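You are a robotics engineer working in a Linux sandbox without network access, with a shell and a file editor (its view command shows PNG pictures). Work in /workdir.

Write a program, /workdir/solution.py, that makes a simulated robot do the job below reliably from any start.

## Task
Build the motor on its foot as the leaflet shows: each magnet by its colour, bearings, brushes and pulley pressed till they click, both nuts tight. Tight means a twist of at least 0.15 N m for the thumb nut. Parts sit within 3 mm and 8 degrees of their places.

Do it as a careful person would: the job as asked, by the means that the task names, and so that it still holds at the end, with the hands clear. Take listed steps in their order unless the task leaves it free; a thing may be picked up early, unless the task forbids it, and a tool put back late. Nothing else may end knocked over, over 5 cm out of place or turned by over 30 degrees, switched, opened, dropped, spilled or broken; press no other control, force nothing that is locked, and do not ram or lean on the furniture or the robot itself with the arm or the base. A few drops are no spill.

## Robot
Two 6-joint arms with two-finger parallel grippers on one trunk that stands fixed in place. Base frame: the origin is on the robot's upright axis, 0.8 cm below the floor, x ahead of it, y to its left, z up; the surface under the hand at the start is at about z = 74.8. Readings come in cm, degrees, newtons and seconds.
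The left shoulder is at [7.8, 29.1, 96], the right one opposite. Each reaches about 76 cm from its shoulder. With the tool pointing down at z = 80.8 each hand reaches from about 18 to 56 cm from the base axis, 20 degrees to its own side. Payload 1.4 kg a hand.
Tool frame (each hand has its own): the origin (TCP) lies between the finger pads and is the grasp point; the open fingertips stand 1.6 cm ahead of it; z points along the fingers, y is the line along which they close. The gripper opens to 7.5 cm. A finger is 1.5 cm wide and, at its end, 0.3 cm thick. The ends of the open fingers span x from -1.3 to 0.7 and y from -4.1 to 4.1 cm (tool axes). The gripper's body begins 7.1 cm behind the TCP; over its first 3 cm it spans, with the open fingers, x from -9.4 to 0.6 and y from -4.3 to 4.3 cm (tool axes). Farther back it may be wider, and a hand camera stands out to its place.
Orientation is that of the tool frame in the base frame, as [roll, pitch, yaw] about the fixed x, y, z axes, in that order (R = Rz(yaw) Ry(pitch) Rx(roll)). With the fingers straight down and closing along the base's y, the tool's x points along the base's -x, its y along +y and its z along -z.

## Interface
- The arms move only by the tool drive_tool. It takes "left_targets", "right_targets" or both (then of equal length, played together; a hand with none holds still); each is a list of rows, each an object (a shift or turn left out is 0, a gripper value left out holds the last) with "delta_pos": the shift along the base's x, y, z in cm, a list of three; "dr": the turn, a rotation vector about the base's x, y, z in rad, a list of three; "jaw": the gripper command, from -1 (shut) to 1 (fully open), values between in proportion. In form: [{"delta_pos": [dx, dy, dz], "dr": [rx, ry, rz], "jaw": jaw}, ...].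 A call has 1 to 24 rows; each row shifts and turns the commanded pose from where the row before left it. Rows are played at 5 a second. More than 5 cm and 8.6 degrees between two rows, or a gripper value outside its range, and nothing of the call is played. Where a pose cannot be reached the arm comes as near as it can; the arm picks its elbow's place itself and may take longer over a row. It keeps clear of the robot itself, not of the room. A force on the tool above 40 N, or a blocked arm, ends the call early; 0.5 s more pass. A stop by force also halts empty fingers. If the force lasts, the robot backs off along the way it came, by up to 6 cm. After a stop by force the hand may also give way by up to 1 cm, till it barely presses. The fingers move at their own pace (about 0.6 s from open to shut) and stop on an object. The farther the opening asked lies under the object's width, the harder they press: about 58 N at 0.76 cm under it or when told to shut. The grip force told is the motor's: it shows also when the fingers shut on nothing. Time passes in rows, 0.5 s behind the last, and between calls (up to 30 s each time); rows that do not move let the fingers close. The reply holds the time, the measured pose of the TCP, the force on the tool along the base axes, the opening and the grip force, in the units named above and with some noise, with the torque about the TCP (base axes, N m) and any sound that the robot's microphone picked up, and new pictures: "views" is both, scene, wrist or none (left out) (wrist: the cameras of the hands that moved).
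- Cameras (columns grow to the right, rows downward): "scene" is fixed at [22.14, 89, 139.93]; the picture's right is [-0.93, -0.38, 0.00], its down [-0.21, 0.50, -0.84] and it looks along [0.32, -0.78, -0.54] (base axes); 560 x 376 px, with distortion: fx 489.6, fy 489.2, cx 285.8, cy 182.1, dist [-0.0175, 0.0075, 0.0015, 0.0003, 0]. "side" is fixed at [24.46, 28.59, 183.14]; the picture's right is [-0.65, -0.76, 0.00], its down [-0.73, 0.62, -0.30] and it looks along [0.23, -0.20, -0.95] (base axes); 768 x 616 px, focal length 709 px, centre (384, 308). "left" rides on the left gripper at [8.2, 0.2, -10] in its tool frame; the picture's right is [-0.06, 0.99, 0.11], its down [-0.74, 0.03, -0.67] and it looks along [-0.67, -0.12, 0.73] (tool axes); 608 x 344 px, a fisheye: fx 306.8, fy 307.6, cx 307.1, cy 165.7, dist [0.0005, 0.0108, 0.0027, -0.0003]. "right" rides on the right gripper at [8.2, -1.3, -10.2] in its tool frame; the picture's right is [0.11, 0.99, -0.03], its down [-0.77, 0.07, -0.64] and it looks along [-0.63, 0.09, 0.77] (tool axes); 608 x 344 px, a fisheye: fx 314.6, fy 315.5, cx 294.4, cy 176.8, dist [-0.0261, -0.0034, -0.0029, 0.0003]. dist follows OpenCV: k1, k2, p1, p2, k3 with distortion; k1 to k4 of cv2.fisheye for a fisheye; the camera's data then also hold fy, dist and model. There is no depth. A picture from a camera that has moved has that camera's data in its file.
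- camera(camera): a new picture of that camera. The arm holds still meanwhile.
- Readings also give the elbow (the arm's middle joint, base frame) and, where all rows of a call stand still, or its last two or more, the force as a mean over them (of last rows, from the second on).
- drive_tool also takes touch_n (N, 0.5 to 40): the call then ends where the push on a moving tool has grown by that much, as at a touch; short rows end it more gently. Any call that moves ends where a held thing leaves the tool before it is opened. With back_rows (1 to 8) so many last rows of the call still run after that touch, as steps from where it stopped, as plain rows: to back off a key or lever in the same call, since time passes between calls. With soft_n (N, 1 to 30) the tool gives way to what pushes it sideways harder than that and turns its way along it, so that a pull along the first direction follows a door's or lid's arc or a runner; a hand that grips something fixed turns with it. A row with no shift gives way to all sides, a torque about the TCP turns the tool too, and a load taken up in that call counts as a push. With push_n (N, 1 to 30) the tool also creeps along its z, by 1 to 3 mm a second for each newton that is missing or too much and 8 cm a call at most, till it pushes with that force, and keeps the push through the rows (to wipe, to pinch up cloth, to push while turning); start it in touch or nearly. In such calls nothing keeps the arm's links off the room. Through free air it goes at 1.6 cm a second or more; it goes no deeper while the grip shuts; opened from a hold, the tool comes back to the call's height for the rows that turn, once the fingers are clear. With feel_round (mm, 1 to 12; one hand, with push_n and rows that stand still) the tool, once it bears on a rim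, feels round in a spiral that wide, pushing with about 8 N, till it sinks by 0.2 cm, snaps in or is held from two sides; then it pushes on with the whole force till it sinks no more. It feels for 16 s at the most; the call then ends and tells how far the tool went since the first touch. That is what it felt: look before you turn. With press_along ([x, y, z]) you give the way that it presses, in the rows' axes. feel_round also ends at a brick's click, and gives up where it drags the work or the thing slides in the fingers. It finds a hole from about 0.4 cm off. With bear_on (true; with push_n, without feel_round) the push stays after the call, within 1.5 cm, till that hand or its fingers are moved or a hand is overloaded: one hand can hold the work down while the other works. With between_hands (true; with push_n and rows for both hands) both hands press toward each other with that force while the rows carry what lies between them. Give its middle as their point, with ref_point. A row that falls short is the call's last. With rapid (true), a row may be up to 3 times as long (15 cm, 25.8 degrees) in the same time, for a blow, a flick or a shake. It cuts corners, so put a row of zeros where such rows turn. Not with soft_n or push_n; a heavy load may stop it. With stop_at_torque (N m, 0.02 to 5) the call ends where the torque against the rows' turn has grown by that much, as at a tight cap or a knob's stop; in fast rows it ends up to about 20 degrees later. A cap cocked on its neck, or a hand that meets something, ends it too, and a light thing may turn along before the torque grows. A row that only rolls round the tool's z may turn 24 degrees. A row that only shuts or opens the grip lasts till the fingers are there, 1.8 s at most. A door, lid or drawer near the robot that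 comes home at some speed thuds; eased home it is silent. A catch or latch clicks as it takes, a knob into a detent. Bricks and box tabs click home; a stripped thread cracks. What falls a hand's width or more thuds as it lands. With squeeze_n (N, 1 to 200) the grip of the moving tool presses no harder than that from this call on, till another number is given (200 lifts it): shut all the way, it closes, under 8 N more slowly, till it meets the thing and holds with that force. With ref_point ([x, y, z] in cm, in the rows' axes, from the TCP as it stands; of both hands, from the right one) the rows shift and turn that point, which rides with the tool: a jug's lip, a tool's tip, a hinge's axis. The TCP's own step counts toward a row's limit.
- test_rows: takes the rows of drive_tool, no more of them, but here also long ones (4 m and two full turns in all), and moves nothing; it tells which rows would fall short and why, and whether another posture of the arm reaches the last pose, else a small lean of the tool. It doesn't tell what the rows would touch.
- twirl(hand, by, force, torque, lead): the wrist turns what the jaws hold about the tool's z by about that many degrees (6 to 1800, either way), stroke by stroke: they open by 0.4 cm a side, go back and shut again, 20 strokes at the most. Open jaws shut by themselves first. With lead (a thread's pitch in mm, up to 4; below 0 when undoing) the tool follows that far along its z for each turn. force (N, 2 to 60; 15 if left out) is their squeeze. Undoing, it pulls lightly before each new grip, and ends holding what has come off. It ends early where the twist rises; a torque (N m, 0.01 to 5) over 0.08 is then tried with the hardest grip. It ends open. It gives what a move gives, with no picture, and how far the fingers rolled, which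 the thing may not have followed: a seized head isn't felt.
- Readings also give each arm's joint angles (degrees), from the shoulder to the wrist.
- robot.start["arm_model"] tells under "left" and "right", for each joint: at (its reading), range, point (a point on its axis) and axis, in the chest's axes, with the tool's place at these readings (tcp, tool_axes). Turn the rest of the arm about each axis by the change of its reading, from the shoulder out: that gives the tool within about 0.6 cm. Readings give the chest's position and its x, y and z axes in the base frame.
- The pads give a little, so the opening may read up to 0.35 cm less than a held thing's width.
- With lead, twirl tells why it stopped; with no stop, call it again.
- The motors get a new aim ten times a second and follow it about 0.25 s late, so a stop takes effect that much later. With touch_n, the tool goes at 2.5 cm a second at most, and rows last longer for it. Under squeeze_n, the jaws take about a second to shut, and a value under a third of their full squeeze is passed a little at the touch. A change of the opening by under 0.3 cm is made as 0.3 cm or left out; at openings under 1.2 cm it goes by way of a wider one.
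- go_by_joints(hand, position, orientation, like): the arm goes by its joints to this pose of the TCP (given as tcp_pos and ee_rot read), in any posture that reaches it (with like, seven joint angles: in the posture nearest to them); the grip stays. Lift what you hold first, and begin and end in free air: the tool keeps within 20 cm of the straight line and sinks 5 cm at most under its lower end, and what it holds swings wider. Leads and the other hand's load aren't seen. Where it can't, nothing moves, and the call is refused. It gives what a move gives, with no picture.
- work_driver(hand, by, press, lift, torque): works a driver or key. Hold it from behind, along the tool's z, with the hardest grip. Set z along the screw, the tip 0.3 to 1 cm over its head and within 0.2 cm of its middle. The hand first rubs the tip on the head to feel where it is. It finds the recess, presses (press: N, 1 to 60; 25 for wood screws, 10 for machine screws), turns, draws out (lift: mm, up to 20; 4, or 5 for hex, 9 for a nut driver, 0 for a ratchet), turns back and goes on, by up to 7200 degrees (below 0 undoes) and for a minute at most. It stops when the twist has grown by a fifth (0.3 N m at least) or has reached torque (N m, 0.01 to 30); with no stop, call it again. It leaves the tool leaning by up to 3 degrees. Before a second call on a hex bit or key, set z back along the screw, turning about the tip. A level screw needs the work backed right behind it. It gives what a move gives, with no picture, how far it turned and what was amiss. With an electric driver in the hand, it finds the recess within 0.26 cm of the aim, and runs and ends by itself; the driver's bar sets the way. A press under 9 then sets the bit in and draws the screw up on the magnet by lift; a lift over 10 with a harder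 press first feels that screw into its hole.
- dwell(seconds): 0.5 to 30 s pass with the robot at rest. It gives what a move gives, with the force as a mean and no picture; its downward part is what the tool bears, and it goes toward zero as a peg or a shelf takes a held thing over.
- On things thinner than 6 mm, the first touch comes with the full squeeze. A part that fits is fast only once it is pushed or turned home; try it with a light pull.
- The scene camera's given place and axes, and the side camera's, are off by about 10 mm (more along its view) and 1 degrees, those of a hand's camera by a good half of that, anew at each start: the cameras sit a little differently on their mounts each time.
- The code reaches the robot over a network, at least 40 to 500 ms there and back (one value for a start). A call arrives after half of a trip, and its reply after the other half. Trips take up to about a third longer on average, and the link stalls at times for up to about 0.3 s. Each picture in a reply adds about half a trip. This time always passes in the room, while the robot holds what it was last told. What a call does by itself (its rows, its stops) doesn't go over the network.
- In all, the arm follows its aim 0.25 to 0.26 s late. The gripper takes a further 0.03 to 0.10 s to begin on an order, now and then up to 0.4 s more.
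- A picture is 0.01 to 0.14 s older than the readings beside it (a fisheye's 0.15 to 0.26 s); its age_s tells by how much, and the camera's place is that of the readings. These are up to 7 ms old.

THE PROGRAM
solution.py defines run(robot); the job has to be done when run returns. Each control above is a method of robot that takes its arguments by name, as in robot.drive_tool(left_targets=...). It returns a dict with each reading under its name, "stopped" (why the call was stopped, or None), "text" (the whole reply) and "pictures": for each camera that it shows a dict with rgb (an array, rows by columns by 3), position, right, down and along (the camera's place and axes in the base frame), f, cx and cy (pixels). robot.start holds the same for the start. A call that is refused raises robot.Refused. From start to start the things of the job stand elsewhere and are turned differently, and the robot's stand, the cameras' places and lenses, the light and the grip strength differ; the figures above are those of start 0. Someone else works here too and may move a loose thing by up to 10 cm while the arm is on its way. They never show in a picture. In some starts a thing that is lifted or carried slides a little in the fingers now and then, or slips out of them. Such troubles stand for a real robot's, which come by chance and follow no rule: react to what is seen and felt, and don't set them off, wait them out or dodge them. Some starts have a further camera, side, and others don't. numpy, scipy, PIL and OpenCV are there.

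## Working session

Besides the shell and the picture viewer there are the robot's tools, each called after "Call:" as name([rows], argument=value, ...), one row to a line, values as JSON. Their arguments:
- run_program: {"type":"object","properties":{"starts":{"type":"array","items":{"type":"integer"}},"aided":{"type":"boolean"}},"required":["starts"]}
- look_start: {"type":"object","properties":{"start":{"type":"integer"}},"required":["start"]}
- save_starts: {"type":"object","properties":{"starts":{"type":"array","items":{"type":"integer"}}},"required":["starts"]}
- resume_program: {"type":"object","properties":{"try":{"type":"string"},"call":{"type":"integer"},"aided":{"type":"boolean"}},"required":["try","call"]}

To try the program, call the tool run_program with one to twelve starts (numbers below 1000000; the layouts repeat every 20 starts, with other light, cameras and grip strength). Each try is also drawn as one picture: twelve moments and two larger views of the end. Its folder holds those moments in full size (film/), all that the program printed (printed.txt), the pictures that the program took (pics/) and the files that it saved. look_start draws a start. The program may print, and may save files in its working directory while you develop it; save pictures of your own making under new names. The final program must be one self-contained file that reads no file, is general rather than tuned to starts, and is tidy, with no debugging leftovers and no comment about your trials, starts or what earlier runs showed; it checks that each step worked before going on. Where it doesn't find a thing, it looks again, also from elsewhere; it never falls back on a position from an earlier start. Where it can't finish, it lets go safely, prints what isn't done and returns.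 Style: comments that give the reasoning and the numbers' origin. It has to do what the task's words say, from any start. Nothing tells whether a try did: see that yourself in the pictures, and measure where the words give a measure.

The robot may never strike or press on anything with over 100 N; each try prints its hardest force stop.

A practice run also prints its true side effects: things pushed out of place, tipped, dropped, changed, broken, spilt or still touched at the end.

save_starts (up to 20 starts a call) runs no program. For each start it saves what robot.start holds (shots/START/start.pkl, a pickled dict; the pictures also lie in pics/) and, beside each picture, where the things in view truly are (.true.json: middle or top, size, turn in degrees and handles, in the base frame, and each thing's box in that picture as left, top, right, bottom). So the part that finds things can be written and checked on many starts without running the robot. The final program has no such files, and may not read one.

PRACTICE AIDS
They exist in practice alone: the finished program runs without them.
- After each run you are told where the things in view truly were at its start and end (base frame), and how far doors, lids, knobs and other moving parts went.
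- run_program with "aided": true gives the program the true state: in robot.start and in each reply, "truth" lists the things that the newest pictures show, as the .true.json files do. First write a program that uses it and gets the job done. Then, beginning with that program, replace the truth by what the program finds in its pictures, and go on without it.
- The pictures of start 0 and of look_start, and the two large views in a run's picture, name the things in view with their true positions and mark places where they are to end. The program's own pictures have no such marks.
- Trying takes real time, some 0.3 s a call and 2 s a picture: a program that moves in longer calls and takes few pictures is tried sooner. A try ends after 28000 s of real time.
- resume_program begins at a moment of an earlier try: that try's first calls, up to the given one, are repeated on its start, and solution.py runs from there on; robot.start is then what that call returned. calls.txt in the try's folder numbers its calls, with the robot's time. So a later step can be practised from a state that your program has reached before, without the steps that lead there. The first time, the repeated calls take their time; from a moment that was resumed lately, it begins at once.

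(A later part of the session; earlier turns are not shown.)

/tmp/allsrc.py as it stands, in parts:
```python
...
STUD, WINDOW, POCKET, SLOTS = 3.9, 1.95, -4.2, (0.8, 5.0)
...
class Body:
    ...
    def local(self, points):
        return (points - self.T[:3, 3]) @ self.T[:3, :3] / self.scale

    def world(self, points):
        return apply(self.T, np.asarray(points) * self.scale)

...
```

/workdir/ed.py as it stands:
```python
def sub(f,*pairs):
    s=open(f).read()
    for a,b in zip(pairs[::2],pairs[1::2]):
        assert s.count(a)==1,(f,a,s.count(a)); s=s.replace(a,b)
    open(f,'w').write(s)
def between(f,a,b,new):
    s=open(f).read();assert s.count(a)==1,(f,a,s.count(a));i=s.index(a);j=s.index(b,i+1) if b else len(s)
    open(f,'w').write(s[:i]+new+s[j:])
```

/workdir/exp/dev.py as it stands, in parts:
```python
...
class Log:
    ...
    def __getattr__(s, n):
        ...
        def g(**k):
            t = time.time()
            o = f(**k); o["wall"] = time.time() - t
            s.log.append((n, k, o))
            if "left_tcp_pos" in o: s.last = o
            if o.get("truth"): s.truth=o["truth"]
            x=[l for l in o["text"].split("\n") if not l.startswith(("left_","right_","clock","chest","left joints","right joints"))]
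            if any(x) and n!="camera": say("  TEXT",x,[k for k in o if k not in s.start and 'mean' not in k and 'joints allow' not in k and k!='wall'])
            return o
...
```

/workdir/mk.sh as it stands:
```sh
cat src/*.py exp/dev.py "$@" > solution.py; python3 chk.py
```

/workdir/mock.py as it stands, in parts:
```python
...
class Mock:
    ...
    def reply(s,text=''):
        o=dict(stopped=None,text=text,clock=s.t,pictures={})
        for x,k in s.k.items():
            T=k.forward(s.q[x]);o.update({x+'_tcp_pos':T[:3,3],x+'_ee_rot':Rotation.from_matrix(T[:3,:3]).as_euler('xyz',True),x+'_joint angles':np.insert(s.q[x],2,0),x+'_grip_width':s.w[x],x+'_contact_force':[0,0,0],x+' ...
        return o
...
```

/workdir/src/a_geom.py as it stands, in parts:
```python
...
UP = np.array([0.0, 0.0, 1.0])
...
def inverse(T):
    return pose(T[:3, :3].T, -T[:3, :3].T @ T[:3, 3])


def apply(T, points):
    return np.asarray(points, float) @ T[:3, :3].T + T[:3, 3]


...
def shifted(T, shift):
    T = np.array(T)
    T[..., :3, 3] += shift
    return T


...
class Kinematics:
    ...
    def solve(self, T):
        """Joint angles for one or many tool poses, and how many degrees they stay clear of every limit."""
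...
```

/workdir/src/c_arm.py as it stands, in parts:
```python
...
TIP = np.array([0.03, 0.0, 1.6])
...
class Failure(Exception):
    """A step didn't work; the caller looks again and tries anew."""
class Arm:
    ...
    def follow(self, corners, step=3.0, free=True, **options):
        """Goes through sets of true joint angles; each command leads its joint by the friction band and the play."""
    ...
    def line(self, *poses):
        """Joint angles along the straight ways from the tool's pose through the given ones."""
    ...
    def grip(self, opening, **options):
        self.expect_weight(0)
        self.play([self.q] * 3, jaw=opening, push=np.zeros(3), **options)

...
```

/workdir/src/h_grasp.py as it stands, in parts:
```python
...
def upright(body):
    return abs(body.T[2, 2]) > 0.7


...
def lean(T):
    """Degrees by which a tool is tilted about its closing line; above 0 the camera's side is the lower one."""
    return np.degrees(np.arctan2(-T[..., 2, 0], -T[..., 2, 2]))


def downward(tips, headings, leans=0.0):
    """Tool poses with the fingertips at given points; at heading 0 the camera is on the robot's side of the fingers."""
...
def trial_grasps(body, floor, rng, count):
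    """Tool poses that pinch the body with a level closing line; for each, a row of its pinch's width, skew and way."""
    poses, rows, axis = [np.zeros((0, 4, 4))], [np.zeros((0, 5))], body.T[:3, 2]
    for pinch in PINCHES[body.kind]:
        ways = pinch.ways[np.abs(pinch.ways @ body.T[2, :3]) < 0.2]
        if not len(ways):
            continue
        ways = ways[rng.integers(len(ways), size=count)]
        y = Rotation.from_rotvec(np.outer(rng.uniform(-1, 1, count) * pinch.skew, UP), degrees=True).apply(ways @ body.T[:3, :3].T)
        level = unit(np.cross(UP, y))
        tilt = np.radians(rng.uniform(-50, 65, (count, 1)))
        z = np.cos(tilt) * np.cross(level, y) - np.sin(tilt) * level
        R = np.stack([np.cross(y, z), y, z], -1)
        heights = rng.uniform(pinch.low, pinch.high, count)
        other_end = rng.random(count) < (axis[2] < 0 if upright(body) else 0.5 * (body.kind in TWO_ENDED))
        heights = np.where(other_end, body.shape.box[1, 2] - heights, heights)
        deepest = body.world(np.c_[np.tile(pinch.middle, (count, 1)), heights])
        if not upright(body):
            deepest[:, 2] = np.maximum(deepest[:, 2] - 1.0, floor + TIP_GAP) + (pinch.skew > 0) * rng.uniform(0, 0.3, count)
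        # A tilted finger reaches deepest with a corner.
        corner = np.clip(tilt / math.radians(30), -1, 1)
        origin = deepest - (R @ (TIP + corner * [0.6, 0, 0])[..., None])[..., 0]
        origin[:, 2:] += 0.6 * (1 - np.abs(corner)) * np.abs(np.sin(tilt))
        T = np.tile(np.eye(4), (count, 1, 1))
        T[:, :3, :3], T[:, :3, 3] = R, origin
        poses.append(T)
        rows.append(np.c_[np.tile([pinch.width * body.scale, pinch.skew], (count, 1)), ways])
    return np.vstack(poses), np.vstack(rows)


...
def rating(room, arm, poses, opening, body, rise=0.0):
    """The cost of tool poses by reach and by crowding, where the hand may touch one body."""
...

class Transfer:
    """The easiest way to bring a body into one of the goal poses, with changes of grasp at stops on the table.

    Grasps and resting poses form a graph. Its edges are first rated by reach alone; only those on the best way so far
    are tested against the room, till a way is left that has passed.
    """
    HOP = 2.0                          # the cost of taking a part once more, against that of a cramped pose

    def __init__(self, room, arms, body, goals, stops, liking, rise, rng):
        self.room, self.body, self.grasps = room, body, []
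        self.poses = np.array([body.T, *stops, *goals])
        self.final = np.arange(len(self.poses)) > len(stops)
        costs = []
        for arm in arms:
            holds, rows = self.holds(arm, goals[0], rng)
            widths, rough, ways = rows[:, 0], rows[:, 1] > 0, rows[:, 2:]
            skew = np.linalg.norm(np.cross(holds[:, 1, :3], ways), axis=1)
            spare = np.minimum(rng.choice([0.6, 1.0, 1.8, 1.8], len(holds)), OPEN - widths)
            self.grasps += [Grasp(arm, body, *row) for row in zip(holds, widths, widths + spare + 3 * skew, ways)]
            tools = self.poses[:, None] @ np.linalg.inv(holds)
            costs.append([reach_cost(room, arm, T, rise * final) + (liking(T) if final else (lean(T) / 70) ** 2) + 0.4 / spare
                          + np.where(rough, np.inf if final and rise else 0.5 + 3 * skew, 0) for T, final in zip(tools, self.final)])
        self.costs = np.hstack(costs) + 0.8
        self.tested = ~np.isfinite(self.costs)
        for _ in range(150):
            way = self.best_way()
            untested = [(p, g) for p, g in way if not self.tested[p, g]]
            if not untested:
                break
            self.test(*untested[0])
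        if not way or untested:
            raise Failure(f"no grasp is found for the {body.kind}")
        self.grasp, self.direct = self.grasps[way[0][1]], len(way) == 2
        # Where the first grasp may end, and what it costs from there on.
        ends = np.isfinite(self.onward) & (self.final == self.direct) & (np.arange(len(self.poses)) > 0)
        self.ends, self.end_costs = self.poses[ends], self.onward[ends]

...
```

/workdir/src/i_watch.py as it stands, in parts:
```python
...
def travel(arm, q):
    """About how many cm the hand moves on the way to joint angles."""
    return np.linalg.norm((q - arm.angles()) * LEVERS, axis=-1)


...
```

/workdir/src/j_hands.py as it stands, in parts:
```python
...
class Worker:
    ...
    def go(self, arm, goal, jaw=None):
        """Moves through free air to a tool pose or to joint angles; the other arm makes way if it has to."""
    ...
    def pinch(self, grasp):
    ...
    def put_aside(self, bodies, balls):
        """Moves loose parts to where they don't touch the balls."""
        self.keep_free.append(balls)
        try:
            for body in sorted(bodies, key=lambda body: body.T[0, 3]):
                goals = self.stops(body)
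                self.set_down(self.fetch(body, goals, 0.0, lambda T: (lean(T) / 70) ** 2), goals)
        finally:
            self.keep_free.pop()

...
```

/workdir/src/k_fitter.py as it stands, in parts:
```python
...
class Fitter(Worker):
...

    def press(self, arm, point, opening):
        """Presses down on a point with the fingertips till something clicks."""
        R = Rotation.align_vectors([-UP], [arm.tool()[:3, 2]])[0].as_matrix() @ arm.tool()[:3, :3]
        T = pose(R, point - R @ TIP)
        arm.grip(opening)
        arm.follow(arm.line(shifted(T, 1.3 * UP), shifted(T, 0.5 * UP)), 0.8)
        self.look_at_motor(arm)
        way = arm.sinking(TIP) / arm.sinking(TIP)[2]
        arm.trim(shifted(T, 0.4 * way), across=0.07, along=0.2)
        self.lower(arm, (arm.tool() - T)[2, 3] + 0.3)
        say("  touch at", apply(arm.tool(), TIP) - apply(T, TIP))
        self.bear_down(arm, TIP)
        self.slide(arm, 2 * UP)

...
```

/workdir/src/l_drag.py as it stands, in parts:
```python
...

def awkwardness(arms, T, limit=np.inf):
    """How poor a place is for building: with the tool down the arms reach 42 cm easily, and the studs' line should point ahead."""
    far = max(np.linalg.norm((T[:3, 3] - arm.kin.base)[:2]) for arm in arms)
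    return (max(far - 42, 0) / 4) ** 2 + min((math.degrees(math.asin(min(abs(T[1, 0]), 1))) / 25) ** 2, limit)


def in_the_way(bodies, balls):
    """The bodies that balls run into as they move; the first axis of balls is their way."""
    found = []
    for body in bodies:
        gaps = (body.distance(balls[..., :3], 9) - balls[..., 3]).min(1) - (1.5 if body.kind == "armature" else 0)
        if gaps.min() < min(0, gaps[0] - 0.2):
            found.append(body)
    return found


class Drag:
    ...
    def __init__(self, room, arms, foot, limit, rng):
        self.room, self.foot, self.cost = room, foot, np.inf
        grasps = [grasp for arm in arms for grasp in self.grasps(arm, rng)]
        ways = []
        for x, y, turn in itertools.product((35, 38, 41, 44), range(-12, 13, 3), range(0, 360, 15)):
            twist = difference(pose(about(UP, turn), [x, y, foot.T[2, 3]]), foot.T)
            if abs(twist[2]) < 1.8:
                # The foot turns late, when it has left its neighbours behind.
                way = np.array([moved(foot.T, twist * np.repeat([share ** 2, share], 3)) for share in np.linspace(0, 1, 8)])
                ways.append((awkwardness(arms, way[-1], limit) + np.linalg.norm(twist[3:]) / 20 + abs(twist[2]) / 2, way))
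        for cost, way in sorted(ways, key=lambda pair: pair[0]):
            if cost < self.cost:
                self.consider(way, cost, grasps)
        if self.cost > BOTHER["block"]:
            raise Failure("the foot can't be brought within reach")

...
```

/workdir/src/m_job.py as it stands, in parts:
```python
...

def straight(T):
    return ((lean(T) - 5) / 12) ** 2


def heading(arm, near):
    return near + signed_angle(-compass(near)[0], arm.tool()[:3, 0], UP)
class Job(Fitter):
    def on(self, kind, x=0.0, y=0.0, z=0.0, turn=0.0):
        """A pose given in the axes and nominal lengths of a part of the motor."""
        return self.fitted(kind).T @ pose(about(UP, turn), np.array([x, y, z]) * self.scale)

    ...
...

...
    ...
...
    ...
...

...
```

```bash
        return next(body for body in self.motor if body.kind == kind)

    def clicks(self):
        return sum(arm.clicks for arm in self.arms)

    def bring(self, kind, seats, rise, liking=straight):
        """Fetches a part and holds it 2 cm above where its way into one of the seats begins, rise above that seat."""
        if not any(body.kind == kind for body in self.loose()):
            raise Failure(f"no {kind} is found")
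        body = min((body for body in self.loose() if body.kind == kind), key=lambda body: np.linalg.norm(body.T[:2, 3] - seats[0, :2, 3]))
        arm = self.fetch(body, seats, rise * self.scale, liking)
        seat = self.best_goal(arm, seats, liking(seats @ inverse(arm.hold)), rise * self.scale)
        self.go(arm, shifted(seat @ inverse(arm.hold), (rise * self.scale + 2) * UP))
        self.look_at_motor(arm)
        return arm, body, seat

    def lead(self, arm, seat, kind, *mouth, depth=0.15):
        """Leads the held part, turned as in its seat, through a point of a part of the motor."""
        target = self.fitted(kind)
        self.enter(arm, lambda: pose(seat[:3, :3], target.world(mouth)), target, depth=depth)

    def find_parts(self):
        if not self.table.weight.any():
            self.take_stock(self.survey())
        self.look_again()
        if not self.motor:
            raise Failure("no foot is found")

    def place_foot(self):
        foot = self.motor[0]
        for limit, content in ((3, 1.0), (10, 2.0), (30, 4.0), (30, 6.0)):
            if awkwardness(self.arms, foot.T) < content:
                return
            t0 = time.time()
            drag = Drag(self.room, self.arms, foot, limit, self.rng)
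            say("drag", "%.1f" % drag.cost, drag.way[-1][:2, 3], "%.0f" % signed_angle(np.eye(3)[0], drag.way[-1][:3, 0], UP), "w %.1f" % drag.grasp.width, [b.kind for b in drag.blockers], "%.0fs" % (time.time() - t0))
            if awkwardness(self.arms, drag.way[-1]) > awkwardness(self.arms, foot.T) - 1:
                continue
            self.put_aside(drag.blockers, drag.balls)
            arm = drag.grasp.arm
            if self.room.arm_gaps(arm, arm_balls(arm, drag.angles, OPEN)).min() < 2:
                self.go(arm.other, HOME)
            self.pinch(drag.grasp)
            stopped = arm.follow(arm.line(*drag.way[1:] @ inverse(arm.hold)), 1.2, free=False)
            say("  dragged", stopped, arm.force, difference(arm.tool() @ arm.hold, drag.way[-1]) * [57, 57, 57, 1, 1, 1])
            self.let_go(arm, 1.5, 3)
            foot.T = resting(foot, self.table.z)
            self.find_motor()

    def press_bearing(self, arm, body, seat, clicks):
        self.let_go(arm, 0.6, 1.5)
        body.T = seat
        for _ in range(3):
            if self.clicks() <= clicks:
                self.press(arm, body.world([0, 0, 0.95]), 1.3)
        if self.clicks() <= clicks:
            raise Failure("the bearing doesn't click")
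        self.verify(arm, body, seat)

    def fit_lower_bearing(self):
        arm, body, seat = self.bring("bearing", spun(self.on("foot", z=1.75)), 0.45)
        clicks = self.clicks()
        self.lead(arm, seat, "foot", 0, 0, 2.2, depth=0.1)
        self.press_bearing(arm, body, seat, clicks)

    def fit_magnet(self, kind, turn):
        arm, body, seat = self.bring(kind, (self.on("foot", z=1.6, turn=turn) @ pose(None, [0, -0.06, 0]))[None], 0.1)
        point = np.array([0, 2, 0]) * self.scale
        arm.follow(arm.line(shifted(seat @ inverse(arm.hold), UP)), 0.8)
        self.sight(arm, self.motor[0], point)
        self.lower(arm, self.aim(arm, seat, point) + 0.3, apply(arm.hold, point))
        self.look_at_motor(arm)
        say("  at", apply(inverse(seat), body.T[:3, 3]))
        self.let_go(arm, 0.8, 3)
        self.verify(arm, body, seat)

    def fit_armature(self):
        arm, body, seat = self.bring("armature", spun(self.on("foot", z=1.8)), 2.7)
        self.lead(arm, seat, "foot", 0, 0, 4.5)
        self.lead(arm, seat, "foot", 0, 0, 2.5)
        self.sink(arm, seat)
        self.let_go(arm, 2.2, 4.5)
        self.verify(arm, body, seat)

    def onto_shaft(self, kind, height):
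        arm, body, seat = self.bring(kind, spun(self.on("armature", z=height)), SHAFT_TOP - height)
        self.lead(arm, seat, "armature", 0, 0, SHAFT_TOP)
        self.sink(arm, seat)
        return arm, body, pose(seat[:3, :3], self.on("armature", z=height)[:3, 3])

    def fit_spacer(self):
        arm, body, seat = self.onto_shaft("spacer", 5.08)
        self.let_go(arm, 1.4, 6)
        self.verify(arm, body, seat)

    def fit_can(self):
        arm, body, seat = self.bring("can", spun(self.on("foot", z=1.6)), 10.8)
        arm.follow(arm.line(shifted(seat @ inverse(arm.hold), 7.3 * self.scale * UP)), 1.2)
        self.look_at_motor(arm)
        self.lead(arm, seat, "armature", 0, 0, 5.08)
        self.lead(arm, seat, "foot", 0, 0, 6.0)
        self.sink(arm, seat)
        self.let_go(arm, 2, 7)
        self.verify(arm, body, seat)

    def fit_shield(self):
        arm, body, seat = self.bring("shield", spun(self.on("foot", z=7.8), 2), 4.9)
        self.lead(arm, seat, "armature", 0, 0, SHAFT_TOP)
        # The shield draws the shaft upright.
        for kind, height in (("armature", 1.8), ("spacer", 6.88)):
            self.fitted(kind).T = self.on("foot", z=height)
        self.lead(arm, seat, "foot", 0, 0, STUD_TOP)
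        self.sink(arm, seat)
        self.let_go(arm, 2, 5)
        self.verify(arm, body, seat)

    def fit_upper_bearing(self):
        clicks = self.clicks()
        arm, body, seat = self.onto_shaft("bearing", 7.1)
        self.press_bearing(arm, body, shifted(seat, -0.25 * UP), clicks)

    def fit_brush(self, y):
        arm, body, seat = self.bring("brush", spun(self.on("shield", y=y, z=0.85 - 1.72), 2), 1.72, lambda T: ((lean(T) + 5) / 35) ** 2)
        clicks = self.clicks()
        self.lead(arm, seat, "shield", 0, y, 0.85)
        self.sink(arm, shifted(seat, 0.15 * UP))
        self.click_home(arm, [0, 0, 1], clicks)
        self.let_go(arm, 0.6, 4)
        self.verify(arm, body, seat)

    def click_home(self, arm, point, clicks):
        for _ in range(2):
            if self.clicks() <= clicks:
                self.bear_down(arm, apply(arm.hold, point))
        if self.clicks() <= clicks:
            raise Failure(f"the {arm.held.kind} doesn't click")

    def stroke(self, arm, nut, point):
        """The headings between which a hand can turn about a point without touching anything but the nut."""
        headings = np.arange(-200, 201, 5.0)
        free = np.isfinite(rating(self.room, arm, downward(point, headings), 3.2, nut))
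        run = max((list(group) for good, group in itertools.groupby(range(len(free)), free.__getitem__) if good), key=len, default=[])
        if len(run) < 10:
            raise Failure("there is no room to turn the nut")
        return headings[run[-1]], headings[run[0]]

    def swing(self, arm, point, start, end, **options):
        headings = np.linspace(heading(arm, start), end, int(abs(end - start) / 7.5) + 2)[1:]
        if arm.follow(list(arm.kin.solve(downward(point, headings))[0]), 5.0, **options):
            raise Failure("the hand was stopped as it turned")

    def turn_nut(self, arm, nut, twist, gap=-np.inf):
        """Runs a nut down, stroke by stroke, till it resists with a twist (N m) or only a gap is left under it."""
        x = math.copysign(STUD, self.motor[0].local(nut.T[:3, 3])[0])
        first, last = self.stroke(arm, nut, self.on("foot", x, 0, 9.15)[:3, 3])
        say("turn nut", x, twist, gap, arm.side, first, last)
        self.go(arm.other, HOME)
        if not arm.held:
            self.go(arm, downward(nut.world([0, 0, 2]), [first])[0], 3.4)
            self.look_at_motor(arm)
        for _ in range(30):
            left = self.fitted("shield").local(nut.T[:3, 3])[2] - 0.85
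            if left < gap:
                return
            if not arm.held:
                T = downward(nut.world([0, 0, 0.5]), [first])[0]
                arm.follow(arm.line(T), 0.8)
                arm.trim(T, across=0.2, along=0.15, tilt=4, tries=2)
                arm.grip(0)
            arm.held, felt, out = None, 0.0, []
            now = start = heading(arm, first)
            while now > last and felt < twist:
                to = max(last, now - (360 if left > 0.25 else 20 if felt < 0.1 else 8))
                self.swing(arm, nut.world([0, 0, 0.5]), now, to, free=False, push=-3 * UP)
                now, felt = to, arm.torque[2] - arm.band(arm.q)[5] * STIFFNESS[5]
                out.append("%.0f/%.0f" % (100 * felt, 17.5 * (abs((arm.command - arm.q)[5]) - arm.band(arm.q)[5])))
            tip = nut.local(apply(arm.tool(), TIP))
            arm.grip(3.4)
            self.slide(arm, 1.5 * UP)
            views = [self.look_at_motor(arm, 0.1)]
            if felt < twist:
                self.swing(arm, nut.world([0, 0, 2]), now, first)
                views.append(self.look_at_motor(arm))
            nut.T = self.on("foot", x, 0, self.motor[0].local(nut.T[:3, 3])[2] - 0.075 * (start - now) / 360)
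            fit = Fit([nut], views, spread(0, (0, 0, 0.1)), self.room.without(nut))
            say(" stroke", *out, "tip", tip, "gap %.2f" % (self.fitted("shield").local(nut.T[:3, 3])[2] - 0.85), "%.2f" % fit.support, self.clicks(), tr("shield"))
            if felt >= twist:
                return
        raise Failure("the nut doesn't come tight")

    def start_nut(self, x):
        """Puts a nut on its stud and runs it down nearly to the shield. Tightened alone, it would lever the shield up."""
        nut = next((body for body in self.motor if body.kind == "nut" and x * self.motor[0].local(body.T[:3, 3])[0] > 0), None)
        if not nut:
            seats = spun(self.on("foot", x, 0, 9.15))
            arm, nut, seat = self.bring("nut", seats, 0.4, lambda T: (lean(T) / 4) ** 2)
            first, _ = self.stroke(arm, nut, seat[:3, 3])
            seat = self.best_goal(arm, seats, 30 * (seats @ inverse(arm.hold))[:, :3, 0] @ compass(first - 10)[0])
            self.go(arm, shifted(seat @ inverse(arm.hold), 2.4 * UP))
            self.look_at_motor(arm)
            self.lead(arm, seat, "foot", x, 0, STUD_TOP)
            self.motor.append(nut)
            self.turners[nut] = arm
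        self.turn_nut(self.turners[nut], nut, 0.15, 0.1)

    def tighten_nuts(self):
        for twist in (0.1, 0.25, 0.25):
            for nut, arm in reversed(self.turners.items()):
                self.turn_nut(arm, nut, twist)

    def fit_fan(self):
        arm, body, seat = self.onto_shaft("fan", 7.6)
        self.let_go(arm, 0.7, 3.5)
        self.verify(arm, body, seat @ pose(about(UP, signed_angle(seat[:3, 0], body.T[:3, 0], UP))))

    def fit_pulley(self):
        clicks = self.clicks()
        arm, body, seat = self.onto_shaft("pulley", 9.7)
        self.click_home(arm, [0, 0, 0.7], clicks)
        self.let_go(arm, 1, 3)
        self.verify(arm, body, seat)

    def free_hands(self):
        """Lays down on the table whatever the hands still hold."""
        for arm in self.arms:
            body = arm.held
            arm.held = None
            arm.play([arm.q] * 3, push=np.zeros(3))
            if body in self.loose() and arm.width > arm.grasp.width - 0.6:
                arm.held = body
                self.go(arm, HOME)
                self.set_down(arm, self.stops(body))
            elif body or arm.reply[arm.side + "_grip_force"] > 5:
                arm.grip(min(arm.width + 1, OPEN))
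                if body in self.loose():
                    body.T = arm.tool() @ arm.hold
                    self.forget(body)

    def attempt(self, step, *details):
        for again in range(TRIES):
            try:
                if again:
                    self.free_hands()
                    if self.motor:
                        self.find_motor()
                        self.look_again()
                step(*details)
                return True
            except (Failure, self.robot.Refused) as trouble:
                say("FAILURE", trouble, [f.name for f in traceback.extract_tb(trouble.__traceback__)][1:], tr(""))
                print(f"Trouble: {trouble}.")
        return False

    def steps(self):
        return [("finding the parts", self.find_parts), ("placing the foot", self.place_foot),
                ("the lower bearing", self.fit_lower_bearing),
                ("the red magnet", self.fit_magnet, "red magnet", 180), ("the blue magnet", self.fit_magnet, "blue magnet", 0),
                ("the armature", self.fit_armature), ("the spacer", self.fit_spacer), ("the can", self.fit_can),
                ("the shield", self.fit_shield), ("the upper bearing", self.fit_upper_bearing),
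                ("the first brush", self.fit_brush, WINDOW), ("the second brush", self.fit_brush, -WINDOW),
                ("the first nut", self.start_nut, STUD), ("the second nut", self.start_nut, -STUD),
                ("tightening the nuts", self.tighten_nuts), ("the fan", self.fit_fan), ("the pulley", self.fit_pulley)]
''')
sub('src/j_hands.py','''        self.scale = None
''','''        self.scale, self.turners = None, {}
''')
s=open('exp/aid.py').read();s=s[:s.index('def find_again')].replace("for t in ROBOT.truth if any","for t in ROBOT.truth or [] if any");open('exp/aid.py','w').write(s)
open('exp/full.py','w').write('''
def main(r):
    S=int(os.getcwd().split('_start')[1].split('_')[0]);n,k0=RES.get(S,(0,-1)) if r.start['clock']>0 or 'mock' in os.getcwd() else (0,-1)
    w=resume(r,n,'%02d'%k0) if n else Job(r)
    for k,(name,*step) in enumerate(w.steps()):
        if k<=k0 or k>LAST: continue
        say('=====',k,name)
        if not w.attempt(*step): print('GAVE UP',name);break
        checkpoint('%02d'%k,w)
    w.free_hands()
    for a in w.arms: w.go(a,HOME,OPEN)
''')
open('exp/cfg.py','w').write("RES={};LAST=99;TRIES=4\n")
sub('mock.py','''np.eye(basis.shape[1])*.01,.5''','''np.eye(basis.shape[1])*.01,.5,1.''','''_pick=Worker.pick''','''_pick=Worker.pinch''','''Worker.pick=pk''','''Worker.pinch=pk''')
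open('exp/mockx.py','a').write('''
def take_stock(w,views):
    if not w.motor:
        if S%20 in [*range(15),18]:
            o=_rs(f'/workdir/runs/{13 if S%20 in(0,7,12,18) else 21:03d}_start{S%20}/ck_survey.pkl')[0];w.table.weight=o.table.weight;w.table.z=o.table.z
            w.room.bodies=[Body(*b) for b in pickle.load(open(f'/tmp/found{S%20}.pkl','rb'))];w.scale=w.room.bodies[0].scale;w.room.map_unknown()
        else: populate(w,views,M.start['truth'])
        w.motor=[part(w,'foot')];w.rng=np.random.default_rng(S)
Worker.take_stock=take_stock
Worker.look_again=lambda w:0
Worker.forget=lambda w,b:0
Finder.__init__=lambda *a:None
Finder.collect=lambda *a:[]
_sc=Worker.scoop
def sc(w,*a): EXPECT.update(left=1.1,right=1.1);_sc(w,*a);EXPECT.clear()
Worker.scoop=sc
_sw=Job.swing
def sw(w,arm,p,*a,**k):
    _sw(w,arm,p,*a,**k)
    if k: arm.torque=np.array([0,0,.15+max(0,9.15-w.motor[0].local(p)[2])*8])
Job.swing=sw
def play(s,c,jaw=None,push=None,**k):
    o=_play(s,c,jaw,push,**k)
    if push is not None and push[2]<-10: s.clicks+=1
    return o
Arm.play=play
''')
E
sh mk.sh exp/aid.py exp/full.py exp/cfg.py; (python3 exp/det1.py 2 12 5 10 6 > /tmp/d1.txt & time G='====|make room|drag |CRASH|TRANSFER|NOROUTE|OUTLOOK|Error|FAIL|, line' C=170 sh mk2.sh 0; wait); cat /tmp/d1.txt
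```

```text
TRANSFER fail brush [ 58.02 -23.7   75.11] start ok 626 tested 2300 goal ok 275 stops 20966 75 onward inf 2
TRANSFER fail brush [ 58.02 -23.7   75.11] start ok 636 tested 2300 goal ok 275 stops 20973 75 onward inf 2
TRANSFER fail brush [ 58.02 -23.7   75.11] start ok 661 tested 2300 goal ok 300 stops 20904 75 onward inf 2
TRANSFER fail brush [ 58.02 -23.7   75.11] start ok 654 tested 2300 goal ok 274 stops 20661 75 onward inf 2
TRANSFER fail brush [ 58.02 -23.7   75.11] start ok 631 tested 2300 goal ok 287 stops 20507 75 onward inf 2
TRANSFER fail brush [ 58.02 -23.7   75.11] start ok 653 tested 2300 goal ok 296 stops 20566 75 onward inf 2
TRANSFER fail brush [ 58.02 -23.7   75.11] start ok 634 tested 2300 goal ok 280 stops 20325 75 onward inf 2
CRASH KeyError('left_grip_force')
#0 t0 ===== 0 finding the parts
#43 t79 ===== 1 placing the foot
#43 t79 drag 12.9 [35.  0.] -120 w 0.5 ['shield', 'armature'] 2s
#104 t180 drag 1.4 [35.  0.] 180 w 3.5 [] 1s
#129 t235 ===== 2 the lower bearing
#169 t287 ===== 3 the red magnet
#199 t336 ===== 4 the blue magnet
#271 t456 ===== 5 the armature
#314 t512 ===== 6 the spacer
#343 t550 ===== 7 the can
#387 t614 ===== 8 the shield
#424 t653 ===== 9 the upper bearing
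#466 t710 ===== 10 the first brush
#466 t710 make room brush []
#466 t710 make room brush []
#466 t710 make room brush []
#466 t710 make room brush []
#466 t710 make room brush []
#466 t710 make room brush []
#466 t710 make room brush []
#466 t710 FAILURE the brush can't be brought into a good grasp ['fit_brush', 'bring', 'fetch'] <ring [47.2 -9.5] y-47 t0 [74.8 75.6]> <ring [47.1 -19.1] y-102 t0 [74.8 75
  File "/workdir/solution.py", line 2616, in run
  File "/workdir/solution.py", line 2660, in main
  File "/workdir/solution.py", line 2560, in attempt
  File "/workdir/solution.py", line 2550, in free_hands
KeyError: 'left_grip_force'
2 33s 16 sc 0.993 red m 69(74,65)!!1.8, brush 55(61,50) | rej
12 36s 16 sc 1.007 brush 51(52,50) | rej
5 61s 16 sc 1.005 beari 56(65,48), beari 55(67,46), armat 49(52,47), brush 46(48,44) | rej brush 46@69,-27 brush 46@69,-27
10 30s 16 sc 0.992 block 62(79,49)!!4.4 | rej
6 44s 16 sc 0.996 block 66(83,52)!!15.1, armat 42(42,42) | rej armat 42@67,6 armat 42@67,6
real	1m10.668s
user	1m8.471s
sys	0m0.888s
```

```bash
cd /workdir && export OMP_NUM_THREADS=1 && python3 - <<'E'
from ed import *
sub('src/h_grasp.py','''        T = np.tile(np.eye(4), (count, 1, 1))
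        T[:, :3, :3], T[:, :3, 3] = R, origin
''','''        if not (upright(body) or pinch.skew or body.kind.endswith("magnet")):
            # Once the part is stood up, neither corner may reach below that height.
            ends = body.local(origin[:, None] + (TIP + np.outer([-0.6, 0.6], [1, 0, 0])) @ R.transpose(0, 2, 1))[..., 2]
            origin += np.outer(heights - np.where(other_end, ends.max(1), ends.min(1)), axis * body.scale)
        T = np.tile(np.eye(4), (count, 1, 1))
        T[:, :3, :3], T[:, :3, 3] = R, origin
''')
between('src/k_fitter.py','    def press(','        arm.follow(arm.line(shifted(T, 1.3 * UP), shifted(T, 0.5 * UP)), 0.8)','''    def press(self, body, height, opening):
        """Presses down on a part's top with the fingertips till something clicks."""
        tools = downward(body.world([0, 0, height]), np.arange(-180, 180, 5))
        costs = np.array([rating(self.room, arm, tools, opening, body) + travel(arm, arm.kin.solve(tools)[0]) / 10 for arm in self.arms])
        if np.isinf(costs.min()):
            raise Failure(f"no hand can press the {body.kind}")
        side, k = np.unravel_index(costs.argmin(), costs.shape)
        arm, T = self.arms[side], tools[k]
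        if travel(arm, arm.kin.solve(T)[0]) > 8:
            self.go(arm, shifted(T, 1.5 * UP), opening)
        arm.grip(opening)
''')
sub('src/m_job.py','''self.press(arm, body.world([0, 0, 0.95]), 1.3)''','''self.press(body, 0.95, 1.3)''')
sub('mock.py',"x+'_contact_force':[0,0,0]","x+'_grip_force':0,x+'_contact_force':[0,0,0]")
open('mkall.sh','w').write('''# mock many starts
printf '%s\\n' "$@" | xargs -P2 -I{} sh -c 'OMP_NUM_THREADS=1 N=2000 python3 mock.py {} > /tmp/m{}.txt 2>&1'
for s in "$@"; do echo "S$s: $(grep -E "${G:-drag |make room|CRASH|NOROUTE|OUTLOOK|Error|FAIL|GAVE}" /tmp/m$s.txt | sed 's/^#[0-9]* t[0-9]* //; s/ <.*//; s/  */ /g' | cut -c1-${C:-130} | uniq | head -${T:-8} | tr '\\n' '|') $(tail -2 /tmp/m$s.txt | head -1 | cut -d' ' -f1)"; done
''')
E
sh mk.sh exp/aid.py exp/full.py exp/cfg.py; time sh mkall.sh 0 1 2 3
```

```text
S0: NOROUTE right [-25. 57. 72. 59. 63. 72.] 29.0 2.99 149 [ 50.09 -37.48 77.71 0. ] 26.1|NOROUTE right [ 32. 14. 125. -2. 42. -38.] 40.0 1.85 147 [35.44 2.15 86.73 0. ] 0.4|drag 12.9 [35. 0.] -120 w 0.5 ['armature', 'shield'] 2s|drag 1.4 [35. 0.] 180 w 3.5 [] 1s| #1033
S1: drag 5.5 [38. 0.] 180 w 3.5 ['nut', 'can'] 1s| #1156
S2: NOROUTE left [ 9. 20. 122. 25. 62. -7.] 43.0 4.1 4 [37.12 20.49 79.51 0.18] 0.7|NOROUTE left [ 20. 4. 160. -21. 50. -100.] 9.0 2.64 103 [21.84 15.34 86.83 1.2 ] 1.9|drag 5.1 [35. 3.] 165 w 3.5 ['shield', 'nut'] 0s| #1100
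S3: GAVE UP the first nut|drag 9.9 [44. -3.] -0 w 3.5 ['bearing', 'bearing', 'brush'] 1s|drag 5.3 [44. -3.] -0 w 3.5 [] 0s|FAILURE there is no room to turn the nut ['start_nut', 'stroke']| #732
real	3m43.366s
user	6m57.092s
sys	0m3.743s
```

```bash
cd /workdir && export OMP_NUM_THREADS=1 && python3 - <<'E'
from ed import *
sub('src/h_grasp.py','''(liking(T) if final else (lean(T) / 70) ** 2)''','''(liking if final else any_lean)(arm, T)''','''class Transfer:''','''def any_lean(arm, tools):
    return (lean(tools) / 70) ** 2


def little_lean(arm, tools):
    return ((lean(tools) - 5) / 12) ** 2


class Transfer:''')
sub('src/j_hands.py','''lambda T: (lean(T) / 70) ** 2''','any_lean')
f='src/m_job.py'
sub(f,'''def straight(T):
    return ((lean(T) - 5) / 12) ** 2


''','','liking=straight','liking=little_lean','liking(seats @ inverse(arm.hold))','liking(arm, seats @ inverse(arm.hold))','''lambda T: ((lean(T) + 5) / 35) ** 2''','any_lean',
'''            arm, nut, seat = self.bring("nut", seats, 0.4, lambda T: (lean(T) / 4) ** 2)
            first, _ = self.stroke(arm, nut, seat[:3, 3])
''','''            spans = {arm: np.ptp(self.stroke(arm, None, x)) for arm in self.arms}
            arm, nut, seat = self.bring("nut", seats, 0.4, lambda arm, tools: (lean(tools) / 4) ** 2 + (200 / (spans[arm] + 1)) ** 2)
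            first, _ = self.stroke(arm, nut, x)
''','''self.stroke(arm, nut, self.on("foot", x, 0, 9.15)[:3, 3])
''','''self.stroke(arm, nut, x)
        if first - last < 45:
            raise Failure("there is no room to turn the nut")
''')
between(f,'    def stroke(','    def swing(','''    def stroke(self, arm, nut, x):
        """The headings between which a hand can turn about a stud without touching anything but its nut."""
        headings = np.arange(-200, 201, 5.0)
        free = np.isfinite(rating(self.room, arm, downward(self.motor[0].world([x, 0, 9.15]), headings), 3.4, nut))
        run = max((list(group) for good, group in itertools.groupby(range(len(free)), free.__getitem__) if good), key=len, default=[0])
        return headings[run[-1]], headings[run[0]]

''')
sub('exp/dev.py','''s.log.append((n, k, o))''','''s.log.append((n, k, {a:b for a,b in o.items() if a!='pictures'}))''')
E
sh mk.sh exp/aid.py exp/full.py exp/cfg.py; time sh mkall.sh 3 7; df -h /workdir | tail -1; du -sh runs
```

```text
S3: GAVE UP the first nut|drag 9.9 [44. -3.] -0 w 3.5 ['bearing', 'brush', 'bearing'] 1s|drag 5.3 [44. -3.] -0 w 3.5 [] 1s|drag 5.3 [44. -3.] -0 w 3.5 [] 0s|FAILURE there is no room to turn the nut ['start_nut', 'turn_nut']| #641
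S7: drag 8.1 [35. 6.] -90 w 0.5 ['red magnet'] 1s|drag 2.3 [35. 3.] -15 w 3.7 [] 0s| #1187
/dev/vda        252G  3.6G   78G   5% /
2.0G	runs
real	1m35.660s
user	2m25.073s
sys	0m1.944s
```

```bash
cd /workdir && export OMP_NUM_THREADS=1 && python3 - <<'E'
from ed import *
between('src/l_drag.py','def awkwardness(','def in_the_way(','''def awkwardness(arms, T, limit=np.inf):
    """How poor a place is for building. With the tool down an arm reaches 42 cm easily and turns a nut at 44.5 cm.

    The magnets are set best when the studs' line points ahead; limit caps what counts of that.
    """
    reach = cdist([arm.kin.base[:2] for arm in arms], apply(T, np.outer([0, STUD, -STUD], [1, 0, 0]))[:, :2])
    askew = math.degrees(math.asin(min(abs(T[1, 0]), 1)))
    return (max(reach[:, 0].max() - 42, 0) / 4) ** 2 + 2 * max(reach.min(0).max() - 44.5, 0) ** 2 + min((askew / 25) ** 2, limit)


''')
sub('src/l_drag.py','(35, 38, 41, 44), range(-12, 13, 3)','(33, 35, 38, 41), range(-15, 16, 3)')
E
sh mk.sh exp/aid.py exp/full.py exp/cfg.py
```

```text
(no output)
```

Call:
run_program(starts=[0,1,2,7], aided=true)

```text
start 0: the program ran to its end; ended at 3963 s after 2514 calls; force stops 0; side effects: none; picture: runs/023_start0/film.png
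truly, at the start (base frame, cm): motor foot middle [56.0, 5.6, 79.5], turned -121.0 degrees; copper armature middle [43.8, -2.1, 80.2], turned 1.0 degrees; brass spacer middle [51.8, -12.3, 75.2], turned -32.0 degrees; steel motor can middle [57.6, 37.4, 77.9], turned -99.0 degrees; end shield middle [34.4, 6.6, 75.5], turned -11.0 degrees; cooling fan middle [68.2, 47.6, 75.8], turned 114.0 degrees; ball bearing middle [47.2, -9.5, 75.2], turned -47.0 degrees; red magnet middle [37.0, 17.5, 77.0], turned -90.0 degrees; blue magnet middle [66.6, 17.4, 75.6], turned 10.0 degrees; ball bearing middle [47.1, -19.1, 75.2], turned -102.0 degrees; yellow carbon brush middle [67.9, -7.0, 75.2], turned 21.0 degrees; yellow carbon brush middle [59.2, -24.3, 75.2], turned 62.0 degrees; thumb nut middle [52.2, -20.5, 75.5], turned -167.0 degrees; thumb nut middle [41.8, -18.5, 75.5], turned 65.0 degrees; black pulley middle [30.8, 21.4, 75.5], turned -92.0 degrees; parts block middle [59.7, -11.5, 76.0], turned -87.0 degrees
truly, at the end (base frame, cm): motor foot middle [35.0, 0.2, 79.5], turned -178.0 degrees; copper armature middle [34.9, 0.1, 82.0], turned 72.0 degrees; brass spacer middle [35.0, 0.1, 82.0], turned 119.0 degrees; steel motor can middle [35.0, 0.1, 79.4], turned -160.0 degrees; end shield middle [34.9, 0.1, 83.1], turned 2.0 degrees; cooling fan middle [34.9, 0.1, 85.1], turned 12.0 degrees; ball bearing middle [35.0, 0.2, 76.9], turned -53.0 degrees; blue magnet middle [35.0, -1.5, 78.6], turned -178.0 degrees; ball bearing middle [34.9, 0.1, 83.7], turned -82.0 degrees; yellow carbon brush middle [34.9, 2.0, 83.1], turned -179.0 degrees; yellow carbon brush middle [35.0, -1.8, 83.1], turned 2.0 degrees; thumb nut middle [38.8, 0.3, 83.9], turned -158.0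 degrees; thumb nut middle [31.1, 0.0, 83.9], turned -24.0 degrees; black pulley middle [34.9, 0.1, 86.8], turned -69.0 degrees; parts block middle [59.7, -11.5, 76.0], turned -87.0 degrees
Trouble: the shield slipped out.
Trouble: the pulley doesn't go in.

start 1: the program ran to its end; ended at 898 s after 545 calls; force stops 0; side effects: none; picture: runs/023_start1/film.png
truly, at the start (base frame, cm): motor foot middle [54.9, -9.0, 78.1], turned -102.0 degrees; copper armature middle [38.0, -29.0, 78.8], turned -38.0 degrees; brass spacer middle [35.5, -38.9, 73.7], turned -147.0 degrees; steel motor can middle [43.1, -5.1, 76.4], turned -51.0 degrees; end shield middle [64.3, 6.6, 73.9], turned -54.0 degrees; cooling fan middle [59.6, 25.0, 74.3], turned -93.0 degrees; ball bearing middle [37.8, -13.1, 73.7], turned -141.0 degrees; red magnet middle [63.9, -9.7, 74.0], turned -59.0 degrees; blue magnet middle [42.0, -41.0, 74.0], turned -70.0 degrees; ball bearing middle [49.4, -32.6, 73.7], turned 49.0 degrees; yellow carbon brush middle [61.3, -23.8, 74.3], turned -130.0 degrees; yellow carbon brush middle [59.7, -32.8, 75.5], turned 80.0 degrees; thumb nut middle [34.3, -35.0, 73.9], turned 80.0 degrees; thumb nut middle [39.2, 4.9, 73.9], turned 130.0 degrees; black pulley middle [50.8, 9.6, 74.0], turned -120.0 degrees; parts block middle [60.6, -27.9, 74.5], turned -100.0 degrees
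truly, at the end (base frame, cm): motor foot middle [34.6, -0.2, 78.1], turned 179.0 degrees; copper armature middle [34.6, -0.2, 80.6], turned 63.0 degrees; brass spacer middle [34.5, -0.3, 80.6], turned -55.0 degrees; steel motor can middle [28.5, 7.0, 76.4], turned -69.0 degrees; end shield middle [64.3, 6.6, 73.9], turned -54.0 degrees; cooling fan middle [59.6, 25.0, 74.3], turned -93.0 degrees; ball bearing middle [34.6, -0.2, 75.4], turned -125.0 degrees; red magnet middle [34.6, 1.5, 77.2], turned -177.0 degrees; blue magnet middle [34.5, -2.2, 77.1], turned -5.0 degrees; ball bearing middle [49.4, -32.6, 73.7], turned 49.0 degrees; yellow carbon brush middle [61.3, -23.8, 74.3], turned -130.0 degrees; yellow carbon brush middle [59.7, -32.8, 75.5], turned 80.0 degrees; thumb nut middle [34.3, -35.0, 73.9], turned 80.0 degrees; thumb nut middle [41.3, 27.6, 73.9], turned 132.0 degrees; black pulley middle [50.8, 9.6, 74.0], turned -120.0 degrees; parts block middle [60.6, -27.9, 74.5], turned -100.0 degrees
Trouble: the can slipped out.
Trouble: no hand can get at the can.
Trouble: no hand can get at the can.
Trouble: no hand can get at the can.
Trouble: no hand can get at the can.
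GAVE UP the can

start 2: the program ran to its end; ended at 3203 s after 2068 calls; force stops 0; side effects: none; picture: runs/023_start2/film.png
truly, at the start (base frame, cm): motor foot middle [53.7, -6.0, 79.5], turned -179.0 degrees; copper armature middle [40.4, -13.0, 80.2], turned 43.0 degrees; brass spacer middle [61.8, 38.8, 75.1], turned -130.0 degrees; steel motor can middle [50.1, 29.9, 77.8], turned -7.0 degrees; end shield middle [37.4, 12.6, 75.4], turned -119.0 degrees; cooling fan middle [57.0, -36.5, 75.7], turned 17.0 degrees; ball bearing middle [44.5, -20.9, 75.1], turned -28.0 degrees; red magnet middle [54.4, 5.4, 76.9], turned -69.0 degrees; blue magnet middle [45.7, 18.8, 75.5], turned -139.0 degrees; ball bearing middle [30.7, -30.2, 75.1], turned 3.0 degrees; yellow carbon brush middle [61.1, -23.5, 77.0], turned 129.0 degrees; yellow carbon brush middle [63.8, -26.7, 77.0], turned -44.0 degrees; thumb nut middle [42.1, -4.2, 75.4], turned -98.0 degrees; thumb nut middle [62.6, -39.7, 75.4], turned 180.0 degrees; black pulley middle [43.8, 34.2, 75.4], turned 142.0 degrees; scrap tray middle [50.7, 63.9, 76.0], turned -83.0 degrees
truly, at the end (base frame, cm): motor foot middle [35.2, 4.6, 79.5], turned 178.0 degrees; copper armature middle [35.2, 4.6, 82.0], turned 81.0 degrees; brass spacer middle [35.2, 4.6, 82.1], turned -119.0 degrees; steel motor can middle [35.2, 4.5, 79.5], turned -60.0 degrees; end shield middle [35.2, 4.5, 83.2], turned 178.0 degrees; cooling fan middle [35.2, 4.5, 85.2], turned 88.0 degrees; ball bearing middle [35.2, 4.6, 76.9], turned -23.0 degrees; red magnet middle [35.2, 6.3, 78.6], turned 178.0 degrees; blue magnet middle [35.1, 2.8, 78.6], turned 1.0 degrees; ball bearing middle [35.2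, 4.5, 83.8], turned 45.0 degrees; yellow carbon brush middle [35.2, 6.5, 83.2], turned 176.0 degrees; yellow carbon brush middle [35.1, 2.6, 83.2], turned -5.0 degrees; thumb nut middle [31.3, 4.7, 84.0], turned 11.0 degrees; thumb nut middle [39.1, 4.5, 84.0], turned 137.0 degrees; black pulley middle [35.2, 4.6, 87.0], turned 112.0 degrees; scrap tray middle [50.7, 63.9, 76.0], turned -83.0 degrees
Trouble: the can doesn't go in.

start 7: the program ran to its end; ended at 1346 s after 996 calls; force stops 0; side effects: mo brush0 is still touched; picture: runs/023_start7/film.png
truly, at the start (base frame, cm): motor foot middle [55.1, 3.9, 79.8], turned -88.0 degrees; copper armature middle [41.6, -9.2, 80.5], turned -23.0 degrees; brass spacer middle [62.2, -31.8, 75.2], turned 116.0 degrees; steel motor can middle [65.8, 26.6, 78.0], turned 66.0 degrees; end shield middle [50.9, 36.0, 75.4], turned -89.0 degrees; cooling fan middle [42.5, 18.1, 75.8], turned 3.0 degrees; ball bearing middle [30.3, -7.2, 75.2], turned 132.0 degrees; red magnet middle [37.4, 8.5, 75.6], turned 113.0 degrees; blue magnet middle [43.6, -28.3, 75.6], turned -110.0 degrees; ball bearing middle [37.2, -22.1, 75.2], turned -65.0 degrees; yellow carbon brush middle [56.8, -7.3, 75.2], turned -147.0 degrees; yellow carbon brush middle [58.0, -24.4, 77.1], turned 85.0 degrees; thumb nut middle [55.3, 18.6, 75.4], turned -46.0 degrees; thumb nut middle [46.8, -10.8, 75.4], turned -88.0 degrees; black pulley middle [42.8, 30.7, 75.5], turned 118.0 degrees; parts block middle [58.5, -19.2, 76.0], turned -95.0 degrees
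truly, at the end (base frame, cm): motor foot middle [34.3, 5.2, 79.8], turned 5.0 degrees; copper armature middle [34.3, 5.2, 82.4], turned -6.0 degrees; brass spacer middle [34.3, 5.2, 82.5], turned -159.0 degrees; steel motor can middle [34.3, 5.3, 79.7], turned -62.0 degrees; end shield middle [34.3, 5.2, 83.7], turned -175.0 degrees; cooling fan middle [42.5, 18.1, 75.8], turned 3.0 degrees; ball bearing middle [34.3, 5.2, 77.0], turned 40.0 degrees; red magnet middle [34.5, 3.5, 78.8], turned -173.0 degrees; blue magnet middle [34.1, 7.1, 78.8], turned -178.0 degrees; ball bearing middle [34.3, 5.2, 84.3], turned -66.0 degrees; yellow carbon brush middle [34.1, 7.1, 84.2], turned -174.0 degrees; yellow carbon brush middle [58.0, -24.4, 77.1], turned 85.0 degrees; thumb nut middle [55.3, 18.6, 75.4], turned -46.0 degrees; thumb nut middle [46.8, -10.8, 75.4], turned -88.0 degrees; black pulley middle [42.8, 30.7, 75.5], turned 118.0 degrees; parts block middle [58.5, -19.2, 76.0], turned -95.0 degrees
Trouble: row 1 steps farther than a row can; nothing moved.
Trouble: row 1 steps farther than a row can; nothing moved.
Trouble: row 1 steps farther than a row can; nothing moved.
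Trouble: row 1 steps farther than a row can; nothing moved.
GAVE UP the first brush
CRASH Refused('row 1 steps farther than a row can; nothing moved')
```

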